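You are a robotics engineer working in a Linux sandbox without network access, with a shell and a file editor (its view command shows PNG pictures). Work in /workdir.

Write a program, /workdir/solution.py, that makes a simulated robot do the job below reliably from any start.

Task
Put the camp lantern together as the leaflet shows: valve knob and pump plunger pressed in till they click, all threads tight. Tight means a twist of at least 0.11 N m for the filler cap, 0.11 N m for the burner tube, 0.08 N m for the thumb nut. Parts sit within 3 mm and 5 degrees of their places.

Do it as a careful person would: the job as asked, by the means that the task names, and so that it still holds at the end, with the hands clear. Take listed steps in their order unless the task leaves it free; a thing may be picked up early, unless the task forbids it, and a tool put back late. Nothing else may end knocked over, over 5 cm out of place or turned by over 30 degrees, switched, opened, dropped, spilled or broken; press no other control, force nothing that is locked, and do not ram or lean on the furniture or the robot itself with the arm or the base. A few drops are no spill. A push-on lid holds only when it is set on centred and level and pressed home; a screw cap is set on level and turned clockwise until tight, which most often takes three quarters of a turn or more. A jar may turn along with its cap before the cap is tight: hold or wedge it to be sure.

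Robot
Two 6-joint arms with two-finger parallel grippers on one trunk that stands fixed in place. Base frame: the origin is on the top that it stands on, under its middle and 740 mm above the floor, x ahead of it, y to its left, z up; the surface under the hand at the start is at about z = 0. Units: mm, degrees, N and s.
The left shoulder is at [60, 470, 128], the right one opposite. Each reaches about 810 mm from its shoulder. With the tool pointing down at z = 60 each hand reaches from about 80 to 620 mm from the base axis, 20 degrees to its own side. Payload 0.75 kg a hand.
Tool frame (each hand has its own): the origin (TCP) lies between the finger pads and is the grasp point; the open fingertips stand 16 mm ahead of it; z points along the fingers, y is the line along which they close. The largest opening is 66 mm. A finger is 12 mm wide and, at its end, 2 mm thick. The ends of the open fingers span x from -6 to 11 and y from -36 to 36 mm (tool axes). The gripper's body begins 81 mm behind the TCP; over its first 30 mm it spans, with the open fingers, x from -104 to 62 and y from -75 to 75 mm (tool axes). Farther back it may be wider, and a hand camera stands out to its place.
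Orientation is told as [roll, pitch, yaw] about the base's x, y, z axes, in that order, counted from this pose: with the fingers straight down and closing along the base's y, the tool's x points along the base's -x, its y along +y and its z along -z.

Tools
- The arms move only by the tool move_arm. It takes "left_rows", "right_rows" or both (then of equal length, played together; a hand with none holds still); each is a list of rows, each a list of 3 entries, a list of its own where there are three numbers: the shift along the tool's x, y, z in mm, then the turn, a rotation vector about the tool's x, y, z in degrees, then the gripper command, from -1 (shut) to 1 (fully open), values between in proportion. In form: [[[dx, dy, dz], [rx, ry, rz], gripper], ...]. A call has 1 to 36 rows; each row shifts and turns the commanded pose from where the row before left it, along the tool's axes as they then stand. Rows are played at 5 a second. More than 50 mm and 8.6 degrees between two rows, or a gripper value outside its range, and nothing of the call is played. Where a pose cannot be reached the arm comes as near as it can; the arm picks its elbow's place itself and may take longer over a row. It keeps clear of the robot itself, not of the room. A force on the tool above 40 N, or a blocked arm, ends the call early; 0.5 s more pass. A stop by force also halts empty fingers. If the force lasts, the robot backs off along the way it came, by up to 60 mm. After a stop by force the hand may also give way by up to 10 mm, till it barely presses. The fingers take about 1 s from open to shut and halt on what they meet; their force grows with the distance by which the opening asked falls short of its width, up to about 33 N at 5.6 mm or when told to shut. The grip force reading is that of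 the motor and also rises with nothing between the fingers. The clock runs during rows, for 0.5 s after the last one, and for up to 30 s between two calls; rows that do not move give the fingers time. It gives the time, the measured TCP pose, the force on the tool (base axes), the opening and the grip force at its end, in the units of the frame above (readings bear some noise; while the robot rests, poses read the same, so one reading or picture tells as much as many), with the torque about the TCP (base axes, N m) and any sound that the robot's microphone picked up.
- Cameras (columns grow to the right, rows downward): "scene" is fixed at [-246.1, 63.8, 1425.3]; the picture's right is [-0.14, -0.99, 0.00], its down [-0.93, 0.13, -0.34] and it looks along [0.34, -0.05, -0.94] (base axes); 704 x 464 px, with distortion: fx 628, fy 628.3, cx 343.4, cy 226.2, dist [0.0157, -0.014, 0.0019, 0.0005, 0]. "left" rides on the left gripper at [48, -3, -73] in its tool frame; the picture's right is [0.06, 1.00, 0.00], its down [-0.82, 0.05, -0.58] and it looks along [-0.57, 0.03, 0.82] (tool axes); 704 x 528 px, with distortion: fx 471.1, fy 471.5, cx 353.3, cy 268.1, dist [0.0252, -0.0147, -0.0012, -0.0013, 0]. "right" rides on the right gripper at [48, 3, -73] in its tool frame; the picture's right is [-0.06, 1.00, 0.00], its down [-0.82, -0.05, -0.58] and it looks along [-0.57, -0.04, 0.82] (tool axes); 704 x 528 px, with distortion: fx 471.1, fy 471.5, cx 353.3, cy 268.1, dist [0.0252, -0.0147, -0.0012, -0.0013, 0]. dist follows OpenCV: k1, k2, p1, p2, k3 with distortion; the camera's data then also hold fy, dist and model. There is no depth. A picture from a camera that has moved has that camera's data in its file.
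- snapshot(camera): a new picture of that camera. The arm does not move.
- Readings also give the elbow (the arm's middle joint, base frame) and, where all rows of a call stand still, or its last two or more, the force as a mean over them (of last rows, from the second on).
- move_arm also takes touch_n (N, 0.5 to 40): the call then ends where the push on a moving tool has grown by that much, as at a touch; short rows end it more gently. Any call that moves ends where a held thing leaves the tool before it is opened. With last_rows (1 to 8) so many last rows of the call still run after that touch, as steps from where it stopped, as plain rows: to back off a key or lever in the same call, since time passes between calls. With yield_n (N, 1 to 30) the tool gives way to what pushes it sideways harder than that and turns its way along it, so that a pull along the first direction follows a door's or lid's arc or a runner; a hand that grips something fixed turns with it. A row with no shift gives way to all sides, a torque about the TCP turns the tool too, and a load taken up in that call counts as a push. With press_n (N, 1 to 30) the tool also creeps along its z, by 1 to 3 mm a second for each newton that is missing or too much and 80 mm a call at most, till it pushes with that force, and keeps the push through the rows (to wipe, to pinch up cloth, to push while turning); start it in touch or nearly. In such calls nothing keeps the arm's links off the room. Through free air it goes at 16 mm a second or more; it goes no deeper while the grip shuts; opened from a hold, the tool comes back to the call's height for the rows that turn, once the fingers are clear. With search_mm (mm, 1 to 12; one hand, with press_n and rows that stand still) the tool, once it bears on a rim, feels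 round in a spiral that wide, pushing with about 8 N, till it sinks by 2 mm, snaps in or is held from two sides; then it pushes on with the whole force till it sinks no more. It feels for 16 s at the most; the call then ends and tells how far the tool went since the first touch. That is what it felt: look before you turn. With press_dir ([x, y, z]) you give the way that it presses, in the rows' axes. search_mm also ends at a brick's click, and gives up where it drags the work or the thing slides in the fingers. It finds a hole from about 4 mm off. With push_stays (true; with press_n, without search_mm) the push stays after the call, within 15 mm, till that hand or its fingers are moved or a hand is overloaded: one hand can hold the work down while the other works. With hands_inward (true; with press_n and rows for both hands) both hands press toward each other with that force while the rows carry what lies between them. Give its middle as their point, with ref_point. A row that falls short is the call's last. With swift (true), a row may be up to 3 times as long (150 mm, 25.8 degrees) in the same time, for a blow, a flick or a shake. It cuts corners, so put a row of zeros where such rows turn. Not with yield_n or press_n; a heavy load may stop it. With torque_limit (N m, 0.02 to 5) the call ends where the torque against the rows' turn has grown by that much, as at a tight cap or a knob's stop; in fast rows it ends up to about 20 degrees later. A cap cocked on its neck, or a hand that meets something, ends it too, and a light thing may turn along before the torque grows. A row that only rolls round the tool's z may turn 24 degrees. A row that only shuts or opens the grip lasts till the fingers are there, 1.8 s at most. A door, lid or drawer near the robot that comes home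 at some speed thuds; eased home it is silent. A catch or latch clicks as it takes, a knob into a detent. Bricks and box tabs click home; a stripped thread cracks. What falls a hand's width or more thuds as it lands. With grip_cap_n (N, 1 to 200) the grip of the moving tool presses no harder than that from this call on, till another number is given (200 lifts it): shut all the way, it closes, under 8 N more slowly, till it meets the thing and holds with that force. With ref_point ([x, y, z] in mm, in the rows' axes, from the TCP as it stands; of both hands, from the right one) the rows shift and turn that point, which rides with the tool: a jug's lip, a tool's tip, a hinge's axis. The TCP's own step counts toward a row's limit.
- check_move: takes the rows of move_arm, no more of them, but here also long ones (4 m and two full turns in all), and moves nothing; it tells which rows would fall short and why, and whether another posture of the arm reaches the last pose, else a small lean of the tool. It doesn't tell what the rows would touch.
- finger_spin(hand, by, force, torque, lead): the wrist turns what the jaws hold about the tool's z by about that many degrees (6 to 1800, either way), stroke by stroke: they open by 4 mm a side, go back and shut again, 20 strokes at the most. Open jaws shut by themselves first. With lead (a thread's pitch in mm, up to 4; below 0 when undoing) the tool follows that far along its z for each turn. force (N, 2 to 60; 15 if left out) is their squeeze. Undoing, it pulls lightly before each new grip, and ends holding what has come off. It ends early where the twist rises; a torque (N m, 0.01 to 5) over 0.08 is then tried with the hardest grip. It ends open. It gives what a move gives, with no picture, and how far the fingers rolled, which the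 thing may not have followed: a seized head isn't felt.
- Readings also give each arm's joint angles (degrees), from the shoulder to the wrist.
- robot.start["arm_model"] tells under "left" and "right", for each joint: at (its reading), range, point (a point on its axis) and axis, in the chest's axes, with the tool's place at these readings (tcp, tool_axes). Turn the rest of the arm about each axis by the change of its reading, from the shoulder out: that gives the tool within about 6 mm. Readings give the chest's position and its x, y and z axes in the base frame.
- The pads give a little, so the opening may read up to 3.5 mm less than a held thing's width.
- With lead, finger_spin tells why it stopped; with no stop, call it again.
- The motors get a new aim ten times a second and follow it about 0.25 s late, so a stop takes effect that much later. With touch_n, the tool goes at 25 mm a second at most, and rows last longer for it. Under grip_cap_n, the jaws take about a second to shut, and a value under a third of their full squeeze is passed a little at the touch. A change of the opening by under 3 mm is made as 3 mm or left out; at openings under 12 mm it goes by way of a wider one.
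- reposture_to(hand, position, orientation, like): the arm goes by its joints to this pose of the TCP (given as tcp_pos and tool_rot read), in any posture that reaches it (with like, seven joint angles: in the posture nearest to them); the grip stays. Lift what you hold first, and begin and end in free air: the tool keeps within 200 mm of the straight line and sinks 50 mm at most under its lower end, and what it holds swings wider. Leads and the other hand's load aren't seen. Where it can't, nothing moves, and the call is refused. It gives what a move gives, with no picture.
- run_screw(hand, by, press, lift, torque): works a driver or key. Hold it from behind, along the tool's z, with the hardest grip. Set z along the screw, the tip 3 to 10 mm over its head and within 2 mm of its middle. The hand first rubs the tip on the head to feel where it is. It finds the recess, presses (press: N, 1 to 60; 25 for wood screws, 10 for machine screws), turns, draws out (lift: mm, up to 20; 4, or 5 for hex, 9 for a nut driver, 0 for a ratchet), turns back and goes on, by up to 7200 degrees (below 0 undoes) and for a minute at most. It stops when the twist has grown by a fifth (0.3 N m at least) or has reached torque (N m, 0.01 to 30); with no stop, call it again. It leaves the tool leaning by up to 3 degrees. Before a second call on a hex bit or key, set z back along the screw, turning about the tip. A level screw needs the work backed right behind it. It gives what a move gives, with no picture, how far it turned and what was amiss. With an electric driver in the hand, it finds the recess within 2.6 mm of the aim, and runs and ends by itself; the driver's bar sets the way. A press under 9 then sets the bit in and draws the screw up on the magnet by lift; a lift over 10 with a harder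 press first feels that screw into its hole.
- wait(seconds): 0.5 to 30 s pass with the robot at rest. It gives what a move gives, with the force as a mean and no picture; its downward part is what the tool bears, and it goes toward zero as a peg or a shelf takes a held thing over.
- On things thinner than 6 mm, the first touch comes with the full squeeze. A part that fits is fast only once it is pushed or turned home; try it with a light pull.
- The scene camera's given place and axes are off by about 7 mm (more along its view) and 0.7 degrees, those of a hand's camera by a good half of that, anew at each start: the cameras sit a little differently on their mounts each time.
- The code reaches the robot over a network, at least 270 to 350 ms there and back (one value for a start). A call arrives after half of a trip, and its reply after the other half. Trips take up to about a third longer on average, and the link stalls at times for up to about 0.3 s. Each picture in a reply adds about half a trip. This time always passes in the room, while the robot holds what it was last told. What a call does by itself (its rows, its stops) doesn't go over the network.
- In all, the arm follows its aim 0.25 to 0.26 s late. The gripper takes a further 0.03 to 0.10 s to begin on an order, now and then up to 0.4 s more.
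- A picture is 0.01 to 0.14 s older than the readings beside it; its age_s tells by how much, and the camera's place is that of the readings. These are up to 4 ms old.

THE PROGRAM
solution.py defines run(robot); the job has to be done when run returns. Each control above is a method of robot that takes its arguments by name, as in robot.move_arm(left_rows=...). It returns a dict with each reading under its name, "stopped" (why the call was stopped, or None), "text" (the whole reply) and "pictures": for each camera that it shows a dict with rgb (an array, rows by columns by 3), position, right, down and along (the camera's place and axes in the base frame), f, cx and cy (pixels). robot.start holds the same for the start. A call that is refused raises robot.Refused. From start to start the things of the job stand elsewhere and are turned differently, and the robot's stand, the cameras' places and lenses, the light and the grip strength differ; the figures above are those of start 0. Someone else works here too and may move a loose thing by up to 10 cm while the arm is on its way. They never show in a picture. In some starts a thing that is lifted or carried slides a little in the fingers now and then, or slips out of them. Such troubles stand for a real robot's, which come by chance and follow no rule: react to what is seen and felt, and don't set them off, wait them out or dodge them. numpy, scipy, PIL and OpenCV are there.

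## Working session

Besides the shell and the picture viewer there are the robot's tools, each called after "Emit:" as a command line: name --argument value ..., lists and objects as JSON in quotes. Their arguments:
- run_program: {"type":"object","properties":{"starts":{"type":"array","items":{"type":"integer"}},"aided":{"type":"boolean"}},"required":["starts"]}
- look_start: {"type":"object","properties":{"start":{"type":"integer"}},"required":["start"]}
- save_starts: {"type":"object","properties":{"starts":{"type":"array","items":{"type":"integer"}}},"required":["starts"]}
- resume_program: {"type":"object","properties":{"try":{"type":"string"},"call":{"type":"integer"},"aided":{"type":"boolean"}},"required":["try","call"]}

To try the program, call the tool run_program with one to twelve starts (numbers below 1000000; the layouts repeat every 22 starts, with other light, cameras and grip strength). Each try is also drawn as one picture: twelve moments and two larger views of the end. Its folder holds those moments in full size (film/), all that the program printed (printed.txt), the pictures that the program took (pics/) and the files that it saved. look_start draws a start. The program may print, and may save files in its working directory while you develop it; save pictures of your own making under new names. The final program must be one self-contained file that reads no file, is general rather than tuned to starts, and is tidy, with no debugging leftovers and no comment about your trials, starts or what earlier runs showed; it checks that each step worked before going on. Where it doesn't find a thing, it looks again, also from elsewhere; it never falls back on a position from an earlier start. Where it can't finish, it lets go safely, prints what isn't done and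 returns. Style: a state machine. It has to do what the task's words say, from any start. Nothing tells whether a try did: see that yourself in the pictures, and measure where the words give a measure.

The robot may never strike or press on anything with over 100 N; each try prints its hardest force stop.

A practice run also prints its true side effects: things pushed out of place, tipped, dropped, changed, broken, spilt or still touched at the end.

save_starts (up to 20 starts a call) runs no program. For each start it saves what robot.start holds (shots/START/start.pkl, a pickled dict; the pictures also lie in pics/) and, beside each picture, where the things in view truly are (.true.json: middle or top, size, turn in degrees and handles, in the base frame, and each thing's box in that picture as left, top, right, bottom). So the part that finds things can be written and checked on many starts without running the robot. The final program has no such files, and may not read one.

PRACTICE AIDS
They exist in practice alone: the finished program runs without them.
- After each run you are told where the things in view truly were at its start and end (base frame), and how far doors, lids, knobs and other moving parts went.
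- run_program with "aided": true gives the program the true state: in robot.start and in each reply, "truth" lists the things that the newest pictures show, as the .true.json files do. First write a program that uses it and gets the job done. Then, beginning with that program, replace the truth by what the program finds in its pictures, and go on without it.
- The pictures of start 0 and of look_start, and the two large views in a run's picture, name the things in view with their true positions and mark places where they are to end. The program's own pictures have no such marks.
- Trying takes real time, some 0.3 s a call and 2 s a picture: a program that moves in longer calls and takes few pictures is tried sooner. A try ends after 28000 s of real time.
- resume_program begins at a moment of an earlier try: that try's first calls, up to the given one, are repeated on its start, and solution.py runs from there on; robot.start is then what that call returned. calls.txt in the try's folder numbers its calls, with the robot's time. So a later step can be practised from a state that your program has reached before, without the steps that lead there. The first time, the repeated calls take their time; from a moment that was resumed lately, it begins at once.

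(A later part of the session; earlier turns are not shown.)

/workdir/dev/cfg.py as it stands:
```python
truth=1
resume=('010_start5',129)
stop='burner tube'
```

```bash
cd /workdir; cat dev/harness.py; cat dev/tools.py; ls dev runs
```

```text
"""Development wrapper: logging, checkpoints, truth in place of the search."""
import sys,os,pickle,time,traceback,json; sys.path.insert(0,'/workdir/dev')
import numpy as np, cv2, sol, tools
from sol import *
CFG={}; exec(open('/workdir/dev/cfg.py').read(),CFG)
class Spy:
    def __init__(s,r): s.r=r; s.start=r.start; s.Refused=r.Refused; s.n=0; s.truth={}; s.clock=0; s.logf=open('calls.log','w'); s.take(r.start)
    def take(s,rep):
        for t in rep.get('truth') or []: s.truth[tools.TN.get(t['name'],t['name'])]=t
        s.clock=rep.get('clock',s.clock)
    def __getattr__(s,k):
        def f(**a):
            s.n+=1; rep=getattr(s.r,k)(**a); s.take(rep)
            s.logf.write('%d %s %s\n   %s\n'%(s.n,k,{x:(len(y) if 'rows' in x else y) for x,y in a.items()},rep.get('text','').replace('\n',' | ') if k!='snapshot' else '')); s.logf.flush()
            return rep
        return f
SPY=None; LOGF=None
def fmt(x):
    if isinstance(x,(float,np.floating)): return '%.2f'%x
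    if isinstance(x,np.ndarray): return '['+' '.join('%.1f'%v for v in x.ravel())+']'
    if isinstance(x,(list,tuple)): return '('+' '.join(map(fmt,x))+')'
    return str(x).replace('\n',' | ')
def log(*a):
    LOGF.write('%4d %5.0fs '%(SPY.n,SPY.clock)+' '.join(map(fmt,a))+'\n'); LOGF.flush()
def keep(w,v):
    if CFG.get('overlay',1): cv2.imwrite('o%04d.jpg'%SPY.n,tools.overlay(w,v),[1,85])
def truth(n):
    t=SPY.truth.get(n)
    return t and '%s z%s y%s t%s'%(t['centre'][:2],t['foot_top_z'],t['yaw'],t.get('tilt',0))
sol.truth=truth; sol.log=log; sol.keep=keep
def survey_truth(self):
    w=self.world; V={a:[a.look()] for a in self.arms}
    for a in self.arms: w.find_fingers(V[a])
    T=tools.truth_of(CFG['layout']) if 'layout' in CFG else None
    for a,pts in ((self.arms[0],[(320,-90,30,20),(340,-330,0,10),(340,-360,60,30),(330,-60,80,40)]),(self.arms[1],[(320,170,-20,22),(330,150,-60,30),(330,-20,-70,40),(330,200,-20,35)])):
        for x,y,h,sl in pts:
            q=self.viewpoint(a,np.array([x,y,20.]),340,h,sl); a.follow([q],rest=2); V[a].append(a.look())
        a.follow([a.park])
    T=SPY.truth
    for n,t in T.items():
        if n in SHAPES and not t.get('tilt'): w.put(w[n],tools.tpose(n,t),[.5,.5,.05,.02,.02,.5])
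    w.put(w['plunger stand'],w.where(w['green board'])@pose([65,0,6]),[1,1,.05,.02,.02,.5])
    for a in self.arms:
        for v in V[a]: w.fit([v],w.known()); 
        log(a.side,a.chain.errors)
    VV=sum(V.values(),[])
    for n,t in T.items():
        if n in SHAPES and t.get('tilt'):
            b=w[n]; sc=[]
            for az in range(0,360,10): w.put(b,tools.tpose(n,t,az),[2,2,2,5,5,5]); sc.append(w.score(VV,b)[0])
            w.put(b,tools.tpose(n,t,10*np.argmax(sc)),[1,1,1,5,5,5]); w.fit(VV,[b])
    log({b.name[-6:]:fmt(w.score(VV,b)[0]) for b in w.known()})
def run(robot):
    global SPY,LOGF
    SPY=Spy(robot); LOGF=open('log.txt','w'); t0=time.time()
    if CFG.get('truth'): Eyes.survey=survey_truth
    if CFG.get('resume'):
        job,name,SPY.n=pickle.load(open('/workdir/runs/%s/ck%04d.pkl'%CFG['resume'],'rb'))
        for a in job.arms:
            a.robot=SPY; a.__dict__.setdefault('heard',[]); a.__dict__.setdefault('drag',[.05]); job.__dict__.setdefault('turned',0); a.__dict__.setdefault('touching',True if name=='tighten' else False)
            if 'lead' in a.__dict__: a.aim=a.joints+a.__dict__.pop('lead')
        job.todo=[{p.name:p for p in [TANK]+LEAFLET}[p.name] for p in job.todo]
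        for b in job.world.bodies.values(): b.shape=SHAPES[b.name]
    else: job,name=Job(SPY),'survey'
    def wrap(n):
        f=getattr(Job,n)
        def g(self):
            for a in self.arms: a.robot=None
            if n in('plan','insert','push_home','tighten','recover','check','pick','set_down','hand_over','snug'): pickle.dump((self,n,SPY.n),open('ck%04d.pkl'%SPY.n,'wb'))
            for a in self.arms: a.robot=SPY
            if n in('plan',) and self.todo and self.part.name==CFG.get('stop'): return None
            if n in CFG.get('hook',{}) and CFG['hook'][n](self,sol)=='stop': return None
            log('==',n,self.todo[0].name if self.todo else '','%.0fs'%(time.time()-t0))
            try: return f(self)
            except Trouble as e: log('!! TROUBLE',e); raise
        setattr(Job,n,g)
    for n in 'survey plan approach pick hand_over set_down insert push_home tighten snug leave check recover give_up finish'.split():
        if hasattr(Job,n): wrap(n)
    try: job.run(getattr(job,name))
    except Exception: log(traceback.format_exc()); print(traceback.format_exc()[-600:])
    print('calls',SPY.n,'clock',SPY.clock,'real %.0f'%(time.time()-t0),'left',[p.name for p in job.todo][:1])
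import sys,json,glob,pickle,time; sys.path.insert(0,'/workdir/dev')
from sol import *
np.set_printoptions(precision=2,suppress=True,linewidth=200)
TN={'lantern tank':'tank','green parts board':'green board','blue parts board':'blue board'}
def truth_of(start):
    T={}
    for c in ['scene','left','right']:
        for t in json.load(open(f'/workdir/shots/{start%22}/pics/000_{c}.true.json'))['things']: T[TN.get(t['name'],t['name'])]=t
    return T
def tpose(n,t,az=0):
    sh=SHAPES[n]; c=np.array(t['centre'],float); yaw=t['yaw']+(90 if 'board' in n else 0)
    if 'board' in n: return pose([c[0],c[1],0])@turn(Z*yaw)
    if not t.get('tilt'): return pose([c[0],c[1],t['foot_top_z'][0]])@turn(Z*yaw)
    return pose(c)@turn(Z*az)@turn(Y*t['tilt'])@pose(-sh.middle)
def loadpic(f):
    d=json.load(open(f[:-3]+'json')); d['rgb']=cv2.imread(f)[:,:,::-1].copy(); return d
def overlay(w,v,bodies=None,scale=1,rot=True):
    im=cv2.resize((255*(v.image.clip(0,255)/255)**.75).astype(np.uint8)[:,:,::-1],None,fx=scale,fy=scale,interpolation=cv2.INTER_CUBIC).copy()
    P=[v.project(carry(inverse(v.chain.mount),finger_edges(v.opening)[0]))]
    for b in bodies or w.known():
        s=w.sketch(v,b)
        if s: P.append(s.pixels[v.shows(s.pixels)])
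    for x in np.vstack(P):
        x=(x+.5)*scale-.5
        if abs(x).max()<3000: cv2.circle(im,(int(x[0]*8+.5),int(x[1]*8+.5)),6,(255,0,255),-1,cv2.LINE_AA,3)
    return cv2.rotate(im,cv2.ROTATE_180) if rot else im
def sheet(ims,nc,f='/workdir/dev/a.png',sc=1):
    ims=[cv2.resize(i,None,fx=sc,fy=sc,interpolation=cv2.INTER_AREA) for i in ims]
    while len(ims)%nc: ims.append(ims[0]*0)
    cv2.imwrite(f,np.vstack([np.hstack(ims[i:i+nc]) for i in range(0,len(ims),nc)]))
def loadset(st):
    S=pickle.load(open(f'/workdir/shots/{st}/start.pkl','rb'))
    ch={s:Chain(S,s) for s in('left','right')}; w=World(list(ch.values()))
    el,er,loc,sl=pickle.load(open(f'/workdir/dev/w{st}.pkl','rb')); ch['left'].errors=el; ch['right'].errors=er
    w.cov[:32,:32]=np.eye(32)*1e-6
    V={}
    for s,c in ch.items():
        V[s]=[View(loadpic(f),c,66.) for f in sorted(glob.glob(f'/workdir/runs/007_start{st}/pics/*_{s}.png'))[1:]]
        for v,x in zip(V[s],sl[s]): v.slip=x
    for n,l in loc.items(): w.put(w[n],l,[.1,.1,.05,.02,.02,.1])
    return w,ch,V
def crop(w,v,b,size=300,draw=True,pad=1.25):
    sa=w.seen_at(v,b); m=carry(sa,b.shape.middle); c=v.project(m); r=b.shape.bound*pad*v.focal[0]/m[2]
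    k=size/(2*r); M=np.array([[k,0,size/2-k*c[0]],[0,k,size/2-k*c[1]]])
    im=cv2.warpAffine((255*(v.image.clip(0,255)/255)**.7).astype(np.uint8)[:,:,::-1].copy(),M,(size,size),flags=cv2.INTER_CUBIC)
    if draw:
        s=Sketch(v,b.shape,sa,w.screens(v,b.shape,sa,b),spacing=8/k)
        for x in s.pixels@M[:,:2].T+M[:,2]:
            if abs(x).max()<3000: cv2.circle(im,(int(x[0]*8+.5),int(x[1]*8+.5)),6,(255,0,255),-1,cv2.LINE_AA,3)
    return cv2.rotate(im,cv2.ROTATE_180)
class FakeRobot:
    def __init__(s,st): s.start=pickle.load(open(f'/workdir/shots/{st}/start.pkl','rb'))
def board_floor(T,p):
    for n,h in(('green board',(110,110)),('blue board',(145,150))):
        if n in T and abs(p[0]-T[n]['centre'][0])<h[0] and abs(p[1]-T[n]['centre'][1])<h[1]: return 6
    return 0
def guess_pose(n,t,T):
    if n=='pump plunger': return tpose(n,t,t['yaw']+180)
    if t.get('tilt',0)>60: return tpose(n,dict(t,centre=[*t['centre'][:2],17]),(t['yaw']+180)%180-90)
    if t.get('tilt'):
        g=np.array(T['green board']['centre'][:2]); d=np.array(t['centre'][:2])-g; k=abs(d).argmax()
        return tpose(n,t,(0 if d[0]>0 else 180) if k==0 else (90 if d[1]>0 else -90))
    return tpose(n,t)
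def true_world(st):
    r=FakeRobot(st); T=truth_of(st)
    ch=[Chain(r.start,s) for s in('right','left')]; w=World(ch); arms=[Arm(r,w,c) for c in ch]
    for n,t in T.items():
        if n in SHAPES: w.put(w[n],guess_pose(n,t,T),[1]*6)
    w.put(w['plunger stand'],w.where(w['green board'])@pose([65,0,6]),[1]*6)
    return w,arms,T
def ck(run,n):
    import sol
    sol.log=lambda *a:print(*a); sol.keep=lambda *a:None
    job,name,_=pickle.load(open(glob.glob('/workdir/runs/%s*/ck%04d.pkl'%(run,n))[0],'rb'))
    job.todo=[{p.name:p for p in [TANK]+LEAFLET}[p.name] for p in job.todo]
    for b in job.world.bodies.values(): b.shape=SHAPES[b.name]
    return job
def plot(panels,f='/workdir/dev/a.png',W=1000,H=170):
    ims=[]
    for name,series in panels:
        im=np.full((H,W,3),255,np.uint8); lo=min(np.min(s) for s in series); hi=max(np.max(s) for s in series)+1e-6
        for s,c in zip(series,[(255,0,0),(0,0,255),(0,150,0),(0,0,0),(200,0,200)]):
            p=np.c_[np.linspace(50,W-10,len(s)),H-8-(np.array(s)-lo)/(hi-lo)*(H-16)].round().astype(np.int32)
            cv2.polylines(im,[p],False,c,1,cv2.LINE_AA); [cv2.circle(im,tuple(x.tolist()),2,c,-1) for x in p]
        for t,y in(('%.2f'%hi,14),(name,H//2),('%.2f'%lo,H-6)): cv2.putText(im,t,(0,y),0,.42,(0,0,0))
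        im[-1]=128; ims.append(im)
    cv2.imwrite(f,np.vstack(ims))
dev:
__pycache__
a.png
all.pkl
b.png
base.py
build.sh
cal1.py
cal2.py
cal3.py
cal_0_left.pkl
cal_0_right.pkl
cal_15_left.pkl
cal_15_right.pkl
cal_5_left.pkl
cal_5_right.pkl
cfg.py
cl.py
e1.py
e2.py
e3.py
e4.py
e5.py
evid.py
evid2.py
fing.py
fing2.py
fing3.py
fric.py
geo.json
grid.py
harness.py
kin.py
kin0.py
lg.sh
m0.png
m1.png
m2.png
m3.png
mont.py
prof.py
sol.py
t1.py
t2.py
t3.py
t4.py
t5.py
t6.py
t7.py
t8.py
t9.py
tab.py
tools.py
vis0.py
vis1.py
w0.pkl
w15.pkl
w5.pkl
z.py

runs:
003_start1
004_start5
005_start5
006_start5
007_start0
007_start15
007_start5
008_start5
009_start5
010_start5
011_start5
012_start5
013_start5
014_start5
015_start5
016_start5
017_start5
018_start5
019_start5
020_start5
```

```bash
cd /workdir; cat src/10_head.py src/20_shapes.py src/30_chain.py
```

```text
"""Assemble the camp lantern in the order of its leaflet.

The parts are found by fitting the outlines of their known shapes to the hand
cameras' pictures. The same fit calibrates both arms, whose readings are off by
millimetres and degrees. The right hand builds the lantern; the left hand
passes it what lies out of its reach. Units: mm, degrees, N, s.
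"""
import functools
import itertools
import re
from dataclasses import dataclass, replace

import cv2
import numpy as np
from scipy.spatial import cKDTree
from scipy.spatial.transform import Rotation

RAD = np.pi / 180
X, Y, Z = np.eye(3)
norm = np.linalg.norm


# ---------------------------------------------------------------- rigid motions

def pose(pos=(0, 0, 0), rot=None):
    out = np.eye(4)
    out[:3, 3] = pos
    if rot is not None:
        out[:3, :3] = rot
    return out


def turn(vector):
    """The pose that turns by a rotation vector given in degrees."""
    return pose(rot=cv2.Rodrigues(np.asarray(vector, float) * RAD)[0])


def inverse(frame):
    return pose(-frame[:3, :3].T @ frame[:3, 3], frame[:3, :3].T)


def carry(frame, points):
    return np.asarray(points, float) @ frame[:3, :3].T + frame[:3, 3]


def motion(step):
    """The pose made of a shift and a rotation vector."""
    return pose(step[:3]) @ turn(step[3:])


def step_of(frame):
    return np.r_[frame[:3, 3], Rotation.from_matrix(frame[:3, :3]).as_rotvec(degrees=True)]


def adjoint(frame):
    """Maps a small motion told in a frame to the same motion told in its parent."""
    rot, (x, y, z) = frame[:3, :3], frame[:3, 3]
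    out = np.zeros((6, 6))
    out[:3, :3] = out[3:, 3:] = rot
    out[:3, 3:] = np.array([[0, -z, y], [z, 0, -x], [-y, x, 0]]) @ rot * RAD
    return out


def unit(vectors):
    return vectors / np.maximum(norm(vectors, axis=-1, keepdims=True), 1e-9)


def angle_between(a, b):
    return np.arccos(np.clip(unit(a) @ unit(b), -1, 1)) / RAD


def swing(a, b):
    """The least turn that takes direction a to direction b."""
    axis = np.cross(a, b)
    if norm(axis) < 1e-9:
        axis = np.cross(a, X if abs(a[0]) < 0.9 else Y)
    return turn(unit(axis) * angle_between(a, b))


def turned_about(frame, point, rotation):
    return pose(point) @ rotation @ pose(-np.asarray(point)) @ frame


def hand_pose(pos, yaw=0.0, pitch=0.0, roll=0.0):
    """A tool pose in the robot's own terms; all angles zero is straight down."""
    return pose(pos) @ turn(Z * yaw) @ turn(Y * pitch) @ turn(X * roll) @ turn(Y * 180)


# ----------------------------------------------------------------------- shapes

class Lathe:
    """A solid of revolution about z.

    The profile runs (radius, height) from the bottom outward, up and inward.
    Each stretch has a colour letter; at the corners listed as soft only the
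    outline shows, and no crease.
    """

    def __init__(self, profile, colours, soft=(), at=(0, 0)):
        self.profile = np.array(profile, float)
        self.colours, self.soft, self.at = colours, soft, np.r_[at, 0.0]
        self.sides = np.diff(self.profile, axis=0)
        self.normals = unit(np.c_[self.sides[:, 1], -self.sides[:, 0]])

    def ring(self, radius, height, angles):
        return self.at + np.c_[radius * np.cos(angles), radius * np.sin(angles),
                               height + 0 * angles]

    def facing(self, side, corner, angles, eye):
        radius, height = self.profile[corner]
        outward = eye[0] * np.cos(angles) + eye[1] * np.sin(angles) - radius
        return self.normals[side, 0] * outward + self.normals[side, 1] * (eye[2] - height) > 0

    def edges(self, eye, spacing):
        """Points and directions of the creases and outlines seen from eye."""
        eye = eye - self.at
        points, directions = [], []
        for i in range(1, len(self.sides)):
            radius, height = self.profile[i] + 0.02 * unit(self.normals[i - 1] + self.normals[i])
            angles = circle(radius, spacing)
            below, above = self.facing(i - 1, i, angles, eye), self.facing(i, i, angles, eye)
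            angles = angles[below != above if i in self.soft else below | above]
            points.append(self.ring(radius, height, angles))
            directions.append(np.c_[-np.sin(angles), np.cos(angles), 0 * angles])
        for start, side, normal in zip(self.profile, self.sides, self.normals):
            count = int(norm(side) / spacing + 0.5)
            reach = normal[0] * np.hypot(*eye[:2])
            offset = normal @ (start - [0, eye[2]])
            if count == 0 or normal[0] < 0.05 or abs(offset) >= reach:
                continue
            line = start + 0.05 * normal + (np.arange(count)[:, None] + 0.5) / count * side
            for sign in (-1, 1):
                angle = np.arctan2(eye[1], eye[0]) + sign * np.arccos(offset / reach)
                points.append(self.ring(*line.T, np.full(count, angle)))
                along = unit(np.r_[side[0] * np.cos(angle), side[0] * np.sin(angle), side[1]])
                directions.append(np.tile(along, (count, 1)))
        return np.vstack(points), np.vstack(directions)

    def faces(self, spacing):
        """Points spread over the surface, their normals and their colour letters."""
        points, normals, colours = [], [], []
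        for start, side, normal, colour in zip(self.profile, self.sides, self.normals, self.colours):
            count = max(1, round(norm(side) / spacing))
            for k in range(count):
                radius, height = start + 0.05 * normal + (k + 0.5) / count * side
                angles = circle(radius, spacing)
                points.append(self.ring(radius, height, angles))
                normals.append(self.ring(*normal, angles) - self.at)
                colours += colour * len(angles)
        return np.vstack(points), np.vstack(normals), np.array(colours)

    def corners(self):
        return np.vstack([self.ring(radius, height, circle(radius, 7)) for radius, height in self.profile])

    def hides(self, eye, points):
        """Which points have this solid between them and the eye."""
        rays = unit(eye - points)
        span = norm(eye - points, axis=1)[:, None]
        points = points - self.at
        rise = np.where(abs(self.sides[:, 1]) < 1e-3, 1e-3, self.sides[:, 1])
        slope = self.sides[:, 0] / rise
        height = points[:, 2:] - self.profile[:-1, 1]
        radius, growth = self.profile[:-1, 0] + slope * height, slope * rays[:, 2:]
        a = (rays[:, :2] ** 2).sum(1)[:, None] - growth ** 2 + 1e-12
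        b = (rays[:, :2] * points[:, :2]).sum(1)[:, None] - radius * growth
        c = (points[:, :2] ** 2).sum(1)[:, None] - radius ** 2
        square = b * b - a * c
        root = np.sqrt(np.maximum(square, 0))
        hit = np.zeros(len(points), bool)
        for far in ((-b - root) / a, (-b + root) / a):
            share = (height + far * rays[:, 2:]) / rise
            hit |= ((square > 0) & (far > 0.8) & (far < span) & (share >= 0) & (share <= 1)).any(1)
        return hit

    def distance(self, points):
        """Signed distance from the surface, below zero inside."""
        points = points - self.at
        flat = np.c_[np.hypot(points[:, 0], points[:, 1]), points[:, 2]]
        starts = self.profile
        sides = np.roll(starts, -1, 0) - starts
        rel = flat[:, None] - starts
        share = np.clip((rel * sides).sum(2) / ((sides ** 2).sum(1) + 1e-9), 0, 1)
        gap = norm(rel - share[..., None] * sides, axis=2).min(1)
        level = (rel[..., 1] < 0) != (rel[..., 1] < sides[:, 1])
        left = rel[..., 0] < sides[:, 0] * rel[..., 1] / np.where(sides[:, 1] == 0, 1, sides[:, 1])
        return np.where((level & left).sum(1) % 2, -gap, gap)


class Plate:
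    """A flat board, centred on z and standing on z = 0."""

    def __init__(self, length, width, height, colour):
        self.half, self.height, self.colour = np.array([length, width]) / 2, height, colour

    def edges(self, eye, spacing):
        points, directions = [], []
        for out in (X, Y, -X, -Y):
            along = np.cross(Z, out)
            reach, half = abs(out[:2]) @ self.half, abs(along[:2]) @ self.half
            height = 0.0 if eye @ out > reach else self.height
            steps = np.arange(4 - half, half - 4, spacing)[:, None]
            points.append(out * reach + Z * height + steps * along)
            directions.append(np.tile(along, (len(steps), 1)))
        return np.vstack(points), np.vstack(directions)

    def faces(self, spacing):
        xs, ys = (np.linspace(5 - half, half - 5, int(2 * half / spacing)) for half in self.half)
        points = np.array([(x, y, self.height) for x in xs for y in ys])
        return points, np.tile(Z, (len(points), 1)), np.full(len(points), self.colour)

    def corners(self):
        return np.array(list(itertools.product(*np.outer(self.half, (-1, 1)), (0, self.height))))

    def hides(self, eye, points):
        return np.zeros(len(points), bool)

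    def distance(self, points):
        out = np.c_[abs(points[:, :2]) - self.half, points[:, 2] - self.height]
        return norm(np.maximum(out, 0), axis=1) + np.minimum(out.max(1), 0)


def circle(radius, spacing):
    return np.linspace(0, 2 * np.pi, max(8, int(2 * np.pi * radius / spacing)), endpoint=False)


class Shape:
    """The solids that make up one thing, in its own frame with the origin under its middle."""

    def __init__(self, radius, height, *solids, clear=False, either_way=False):
        self.radius, self.height, self.solids = radius, height, solids
        self.clear, self.either_way = clear, either_way
        self.middle = Z * height / 2
        self.bound = np.hypot(radius, height / 2)
        faces = [solid.faces(max(4.0, radius / 7)) for solid in solids]
        self.skin, self.normals, self.colours = (np.concatenate(part) for part in zip(*faces))
        self.flat = isinstance(solids[0], Plate)
        self.hull = np.vstack([self.skin[::2]] + [solid.corners() for solid in solids])

    def edges(self, eye, spacing):
        found = [solid.edges(eye, spacing) for solid in self.solids]
        points, directions = (np.vstack(part) for part in zip(*found))
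        seen = ~self.hides(eye, points)
        return points[seen], directions[seen]

    def hides(self, eye, points):
        return np.any([solid.hides(eye, points) for solid in self.solids], axis=0)

    def distance(self, points):
        return np.min([solid.distance(points) for solid in self.solids], axis=0)

    def rim_distance(self, points):
        """For a board, how far outside its rim points are, seen from above."""
        return (abs(points[:, :2]) - self.solids[0].half).max(1)

    def outer_distance(self, points):
        """A lower bound on the distance from the cylinder that holds the shape."""
        return np.maximum(norm(points[:, :2], axis=1) - self.radius,
                          abs(points[:, 2] - self.height / 2) - self.height / 2)


# Colour letters: Green, bLue, Brass, Red, Steel or white, Dark, wOod, leaTher, "-" for any.
PUMP_HOLE, FILLER_NECK, VALVE_STEM = (53, 0), (-53, 0), (0, -54)
SHAPES = {
    "tank": Shape(
        75, 140,
        Lathe([(0, 0), (75, 0), (75, 61), (73, 66.5), (69.4, 70), (25, 70), (25, 75), (22.5, 77),
               (9, 77), (9, 112), (4, 112), (4, 139), (3, 140), (0, 140)],
              "-GGGGGGGBBBBB", soft=(2, 3, 6, 10, 11, 12)),
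        Lathe([(0, 70), (9.8, 70), (9.8, 81.5), (8.5, 83), (7.2, 83), (0, 83)], "-BBB-",
              soft=(2, 3), at=FILLER_NECK),
        Lathe([(0, 70), (4, 70), (4, 83), (3, 84), (0, 84)], "-BBB", soft=(2, 3), at=VALVE_STEM),
        Lathe([(8, 70.1), (7.6, 70.1), (0, 70.1)], "-D", at=PUMP_HOLE)),
    "pump plunger": Shape(
        11, 75,
        Lathe([(0, 0), (5.6, 0), (7, 1.8), (7, 11.3), (3, 11.3), (3, 47.7), (7, 47.7), (7, 57),
               (11, 57), (11, 73.5), (9.5, 75), (0, 75)], "TTTTSSSDDDD", soft=(1, 2, 9, 10))),
    "valve knob": Shape(
        13, 20, Lathe([(0, 0), (13, 0), (13, 18), (11, 20), (0, 20)], "RRRR")),
    "filler cap": Shape(
        15, 19, Lathe([(0, 0), (15, 0), (15, 17), (13, 19), (0, 19)], "BBBB")),
    "steel collar": Shape(
        28, 42, Lathe([(25.3, 1), (25.3, 0), (28, 0), (28, 42), (25.3, 42), (25.3, 1)], "-SSS-"),
        either_way=True),
    "burner pan": Shape(
        56, 14,
        Lathe([(4.6, 0), (56, 0), (56, 11.5), (53.6, 11.5), (53.6, 2.5), (40, 2.5), (40, 6), (38, 6),
               (38, 2.5), (14, 2.5), (14, 14), (4.6, 14), (4.6, 1)], "SSSSSSSSSSS-", soft=(6, 8))),
    "burner tube": Shape(
        12, 130,
        Lathe([(0, 0), (12, 0), (12, 20), (7, 20), (7, 83.5), (5.3, 86), (3.2, 86), (3.2, 129),
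               (2, 130), (0, 130)], "BBBBBBBBB", soft=(5, 6, 7, 8))),
    "mesh mantle": Shape(
        17, 45,
        Lathe([(7.5, 1), (7.5, 0), (14, 0), (17, 8), (17, 37), (14, 45), (7.5, 45), (7.5, 1)],
              "-SSSSS-", soft=(3, 4)), either_way=True),
    "lantern globe": Shape(
        44, 100, Lathe([(41, 0), (44, 0), (44, 100), (41, 100), (41, 1)], "----"),
        clear=True, either_way=True),
    "globe guard": Shape(
        51, 94,
        Lathe([(47.7, 81), (47.7, 80), (51, 80), (51, 94), (47.7, 94), (47.7, 81)], "-SSSS"),
        Lathe([(47.7, 0), (51, 0), (51, 14), (47.7, 14), (47.7, 1)], "SSSS"), either_way=True),
    "lantern hood": Shape(
        64, 25,
        Lathe([(3.8, 0), (64, 0), (64, 3), (26, 11), (26, 22), (23, 25), (3.8, 25), (3.8, 1)],
              "-GGGGG-", soft=(1,))),
    "thumb nut": Shape(
        12, 25,
        Lathe([(0, 0), (12, 0), (12, 15), (10.8, 20), (7.5, 23.6), (3.5, 25), (0, 25)], "BBBBBB",
              soft=(3, 4, 5))),
    "plunger stand": Shape(
        13.5, 18, Lathe([(7.6, 0), (13.5, 0), (13.5, 18), (7.6, 18), (7.6, 1)], "OOO-")),
    "green board": Shape(156, 6, Plate(220, 220, 6, "G")),
    "blue board": Shape(209, 6, Plate(290, 300, 6, "L")),
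}
FITTINGS = Shape(75, 84, *SHAPES["tank"].solids[1:])


# ------------------------------------------------------------------- kinematics

JOINTS = [0, 1, 3, 4, 5, 6]            # the six that move, among the seven readings
TOOL_IN_FLANGE = turn(Y * 90)[:3, :3]


class Chain:
    """One arm's links, and what has been learned about the errors of its readings."""

    # Unknowns: the camera on its mount (6), the joints' zeros (6), the foot's shift (3), sag (1).
    DOUBT = np.array([5, 5, 5, 0.6, 0.6, 0.6, 0.8, 0.8, 0.8, 2.5, 2.5, 2.5, 6, 6, 3, 0.08])
    DRIFT = np.array([0, 0, 0, 0, 0, 0, 0.003, 0.005, 0.005, 0.01, 0.01, 0.01, 0.04, 0.04, 0.04, 0])

    def __init__(self, start, side):
        model = start["arm_model"][side]
        points = np.array(model["point"])[JOINTS]
        self.side = side
        self.shoulder = points[1] + start["chest position"]
        self.upper, self.fore = norm(points[2] - points[1]), norm(points[4] - points[2])
        self.hand = norm(model["tcp"] - points[4])
        rise = points[2] - points[1]
        self.lean = np.arctan2(rise[2], np.hypot(*rise[:2])) + model["at"][1] * RAD
        mirror = np.sign(model["axis"][0][2])
        self.signs = np.array([mirror, 1, 1, mirror, 1, mirror])
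        self.low, self.high = np.array(model["range"])[JOINTS].T
        self.given_mount = inverse(read_pose(start, side)) @ camera_pose(start["pictures"][side])
        self.errors = np.r_[np.zeros(15), -0.1]

    def links(self, joints):
        """The tool's pose, and each joint's axis and a point on it."""
        a = joints * self.signs
        plane = turn(Z * a[0])[:3, :3]
        slope = self.lean - a[1] * RAD
        elbow = self.shoulder + plane @ [np.cos(slope), 0, np.sin(slope)] * self.upper
        fore = plane @ turn(Y * (a[1] + a[2] - 90))[:3, :3]
        wrist = elbow + fore[:, 0] * self.fore
        rolled = fore @ turn(X * a[3])[:3, :3]
        flange = rolled @ turn(Y * a[4])[:3, :3] @ turn(X * a[5])[:3, :3]
        axes = np.array([Z, plane[:, 1], plane[:, 1], fore[:, 0], rolled[:, 1], flange[:, 0]])
        points = np.array([self.shoulder, self.shoulder, elbow, wrist, wrist, wrist])
        tool = pose(wrist + flange[:, 0] * self.hand, flange @ TOOL_IN_FLANGE)
        return tool, axes * self.signs[:, None], points

    def solve(self, tool, stretch=False):
        """The joint angles that give a tool pose, or None where it is too far."""
        wrist = tool[:3, 3] - tool[:3, 2] * self.hand - self.shoulder
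        out, span = np.hypot(*wrist[:2]), norm(wrist)
        bend = (self.upper ** 2 + span ** 2 - self.fore ** 2) / (2 * self.upper * span)
        if bend > 1 and not stretch:
            return None
        heading = np.arctan2(wrist[1], wrist[0]) / RAD
        slope = np.arctan2(wrist[2], out) + np.arccos(min(bend, 1))
        dip = np.arctan2(self.upper * np.sin(slope) - wrist[2], out - self.upper * np.cos(slope)) / RAD
        rest = (turn(Z * heading) @ turn(Y * dip))[:3, :3].T @ tool[:3, :3] @ TOOL_IN_FLANGE.T
        shoulder = (self.lean - slope) / RAD
        return self.signs * [heading, shoulder, dip - shoulder + 90,
                             np.arctan2(rest[1, 0], -rest[2, 0]) / RAD,
                             np.arccos(np.clip(rest[0, 0], -1, 1)) / RAD,
                             np.arctan2(rest[0, 1], rest[0, 2]) / RAD]

    def load(self, joints):
        """Roughly the torque of the hand's and forearm's weight that bends each joint."""
        tool, axes, points = self.links(joints)
        arms = np.cross(tool[:3, 3] - 120 * tool[:3, 2] - points, -Z) / 1000
        return (axes * arms).sum(1) * [0, 0, 5, 9, 9, 0]

    def offsets(self, joints):
        return self.errors[6:12] + self.errors[15] * self.load(joints)

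    def tool(self, joints):
        """Where the tool truly is at these readings."""
        return pose(self.errors[12:15]) @ self.links(joints + self.offsets(joints))[0]

    def tool_slopes(self, joints):
        """How the true tool moves, in the base frame, with each unknown."""
        _, axes, points = self.links(joints + self.offsets(joints))
        out = np.zeros((6, 16))
        out[:3, 6:12] = np.cross(points + self.errors[12:15], axes).T * RAD
        out[3:, 6:12] = axes.T
        out[:3, 12:15] = np.eye(3)
        out[:, 15] = out[:, 6:12] @ self.load(joints)
        return out

    def joints_for(self, tool, margin=4.0):
        """The readings at which the tool is truly at a pose, or None where it can't be."""
        true = self.solve(pose(-self.errors[12:15]) @ tool)
        if true is None:
            return None
        joints = true - self.offsets(true)
        low = np.maximum(self.low + margin, [-180, -180, 22 + 2 * margin, -120, 16 + margin, -180])
        return joints if (joints > low).all() and (joints < self.high - margin).all() else None

    @property
    def mount(self):
        return self.given_mount @ motion(self.errors[:6])


def read_pose(reply, side):
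    roll, pitch, yaw = reply[side + "_tool_rot"]
    return hand_pose(reply[side + "_tcp_pos"], yaw, pitch, roll)


def camera_pose(picture):
    u, _, vt = np.linalg.svd(np.array([picture[axis] for axis in ("right", "down", "along")]).T)
    return pose(picture["position"], u @ vt)
```

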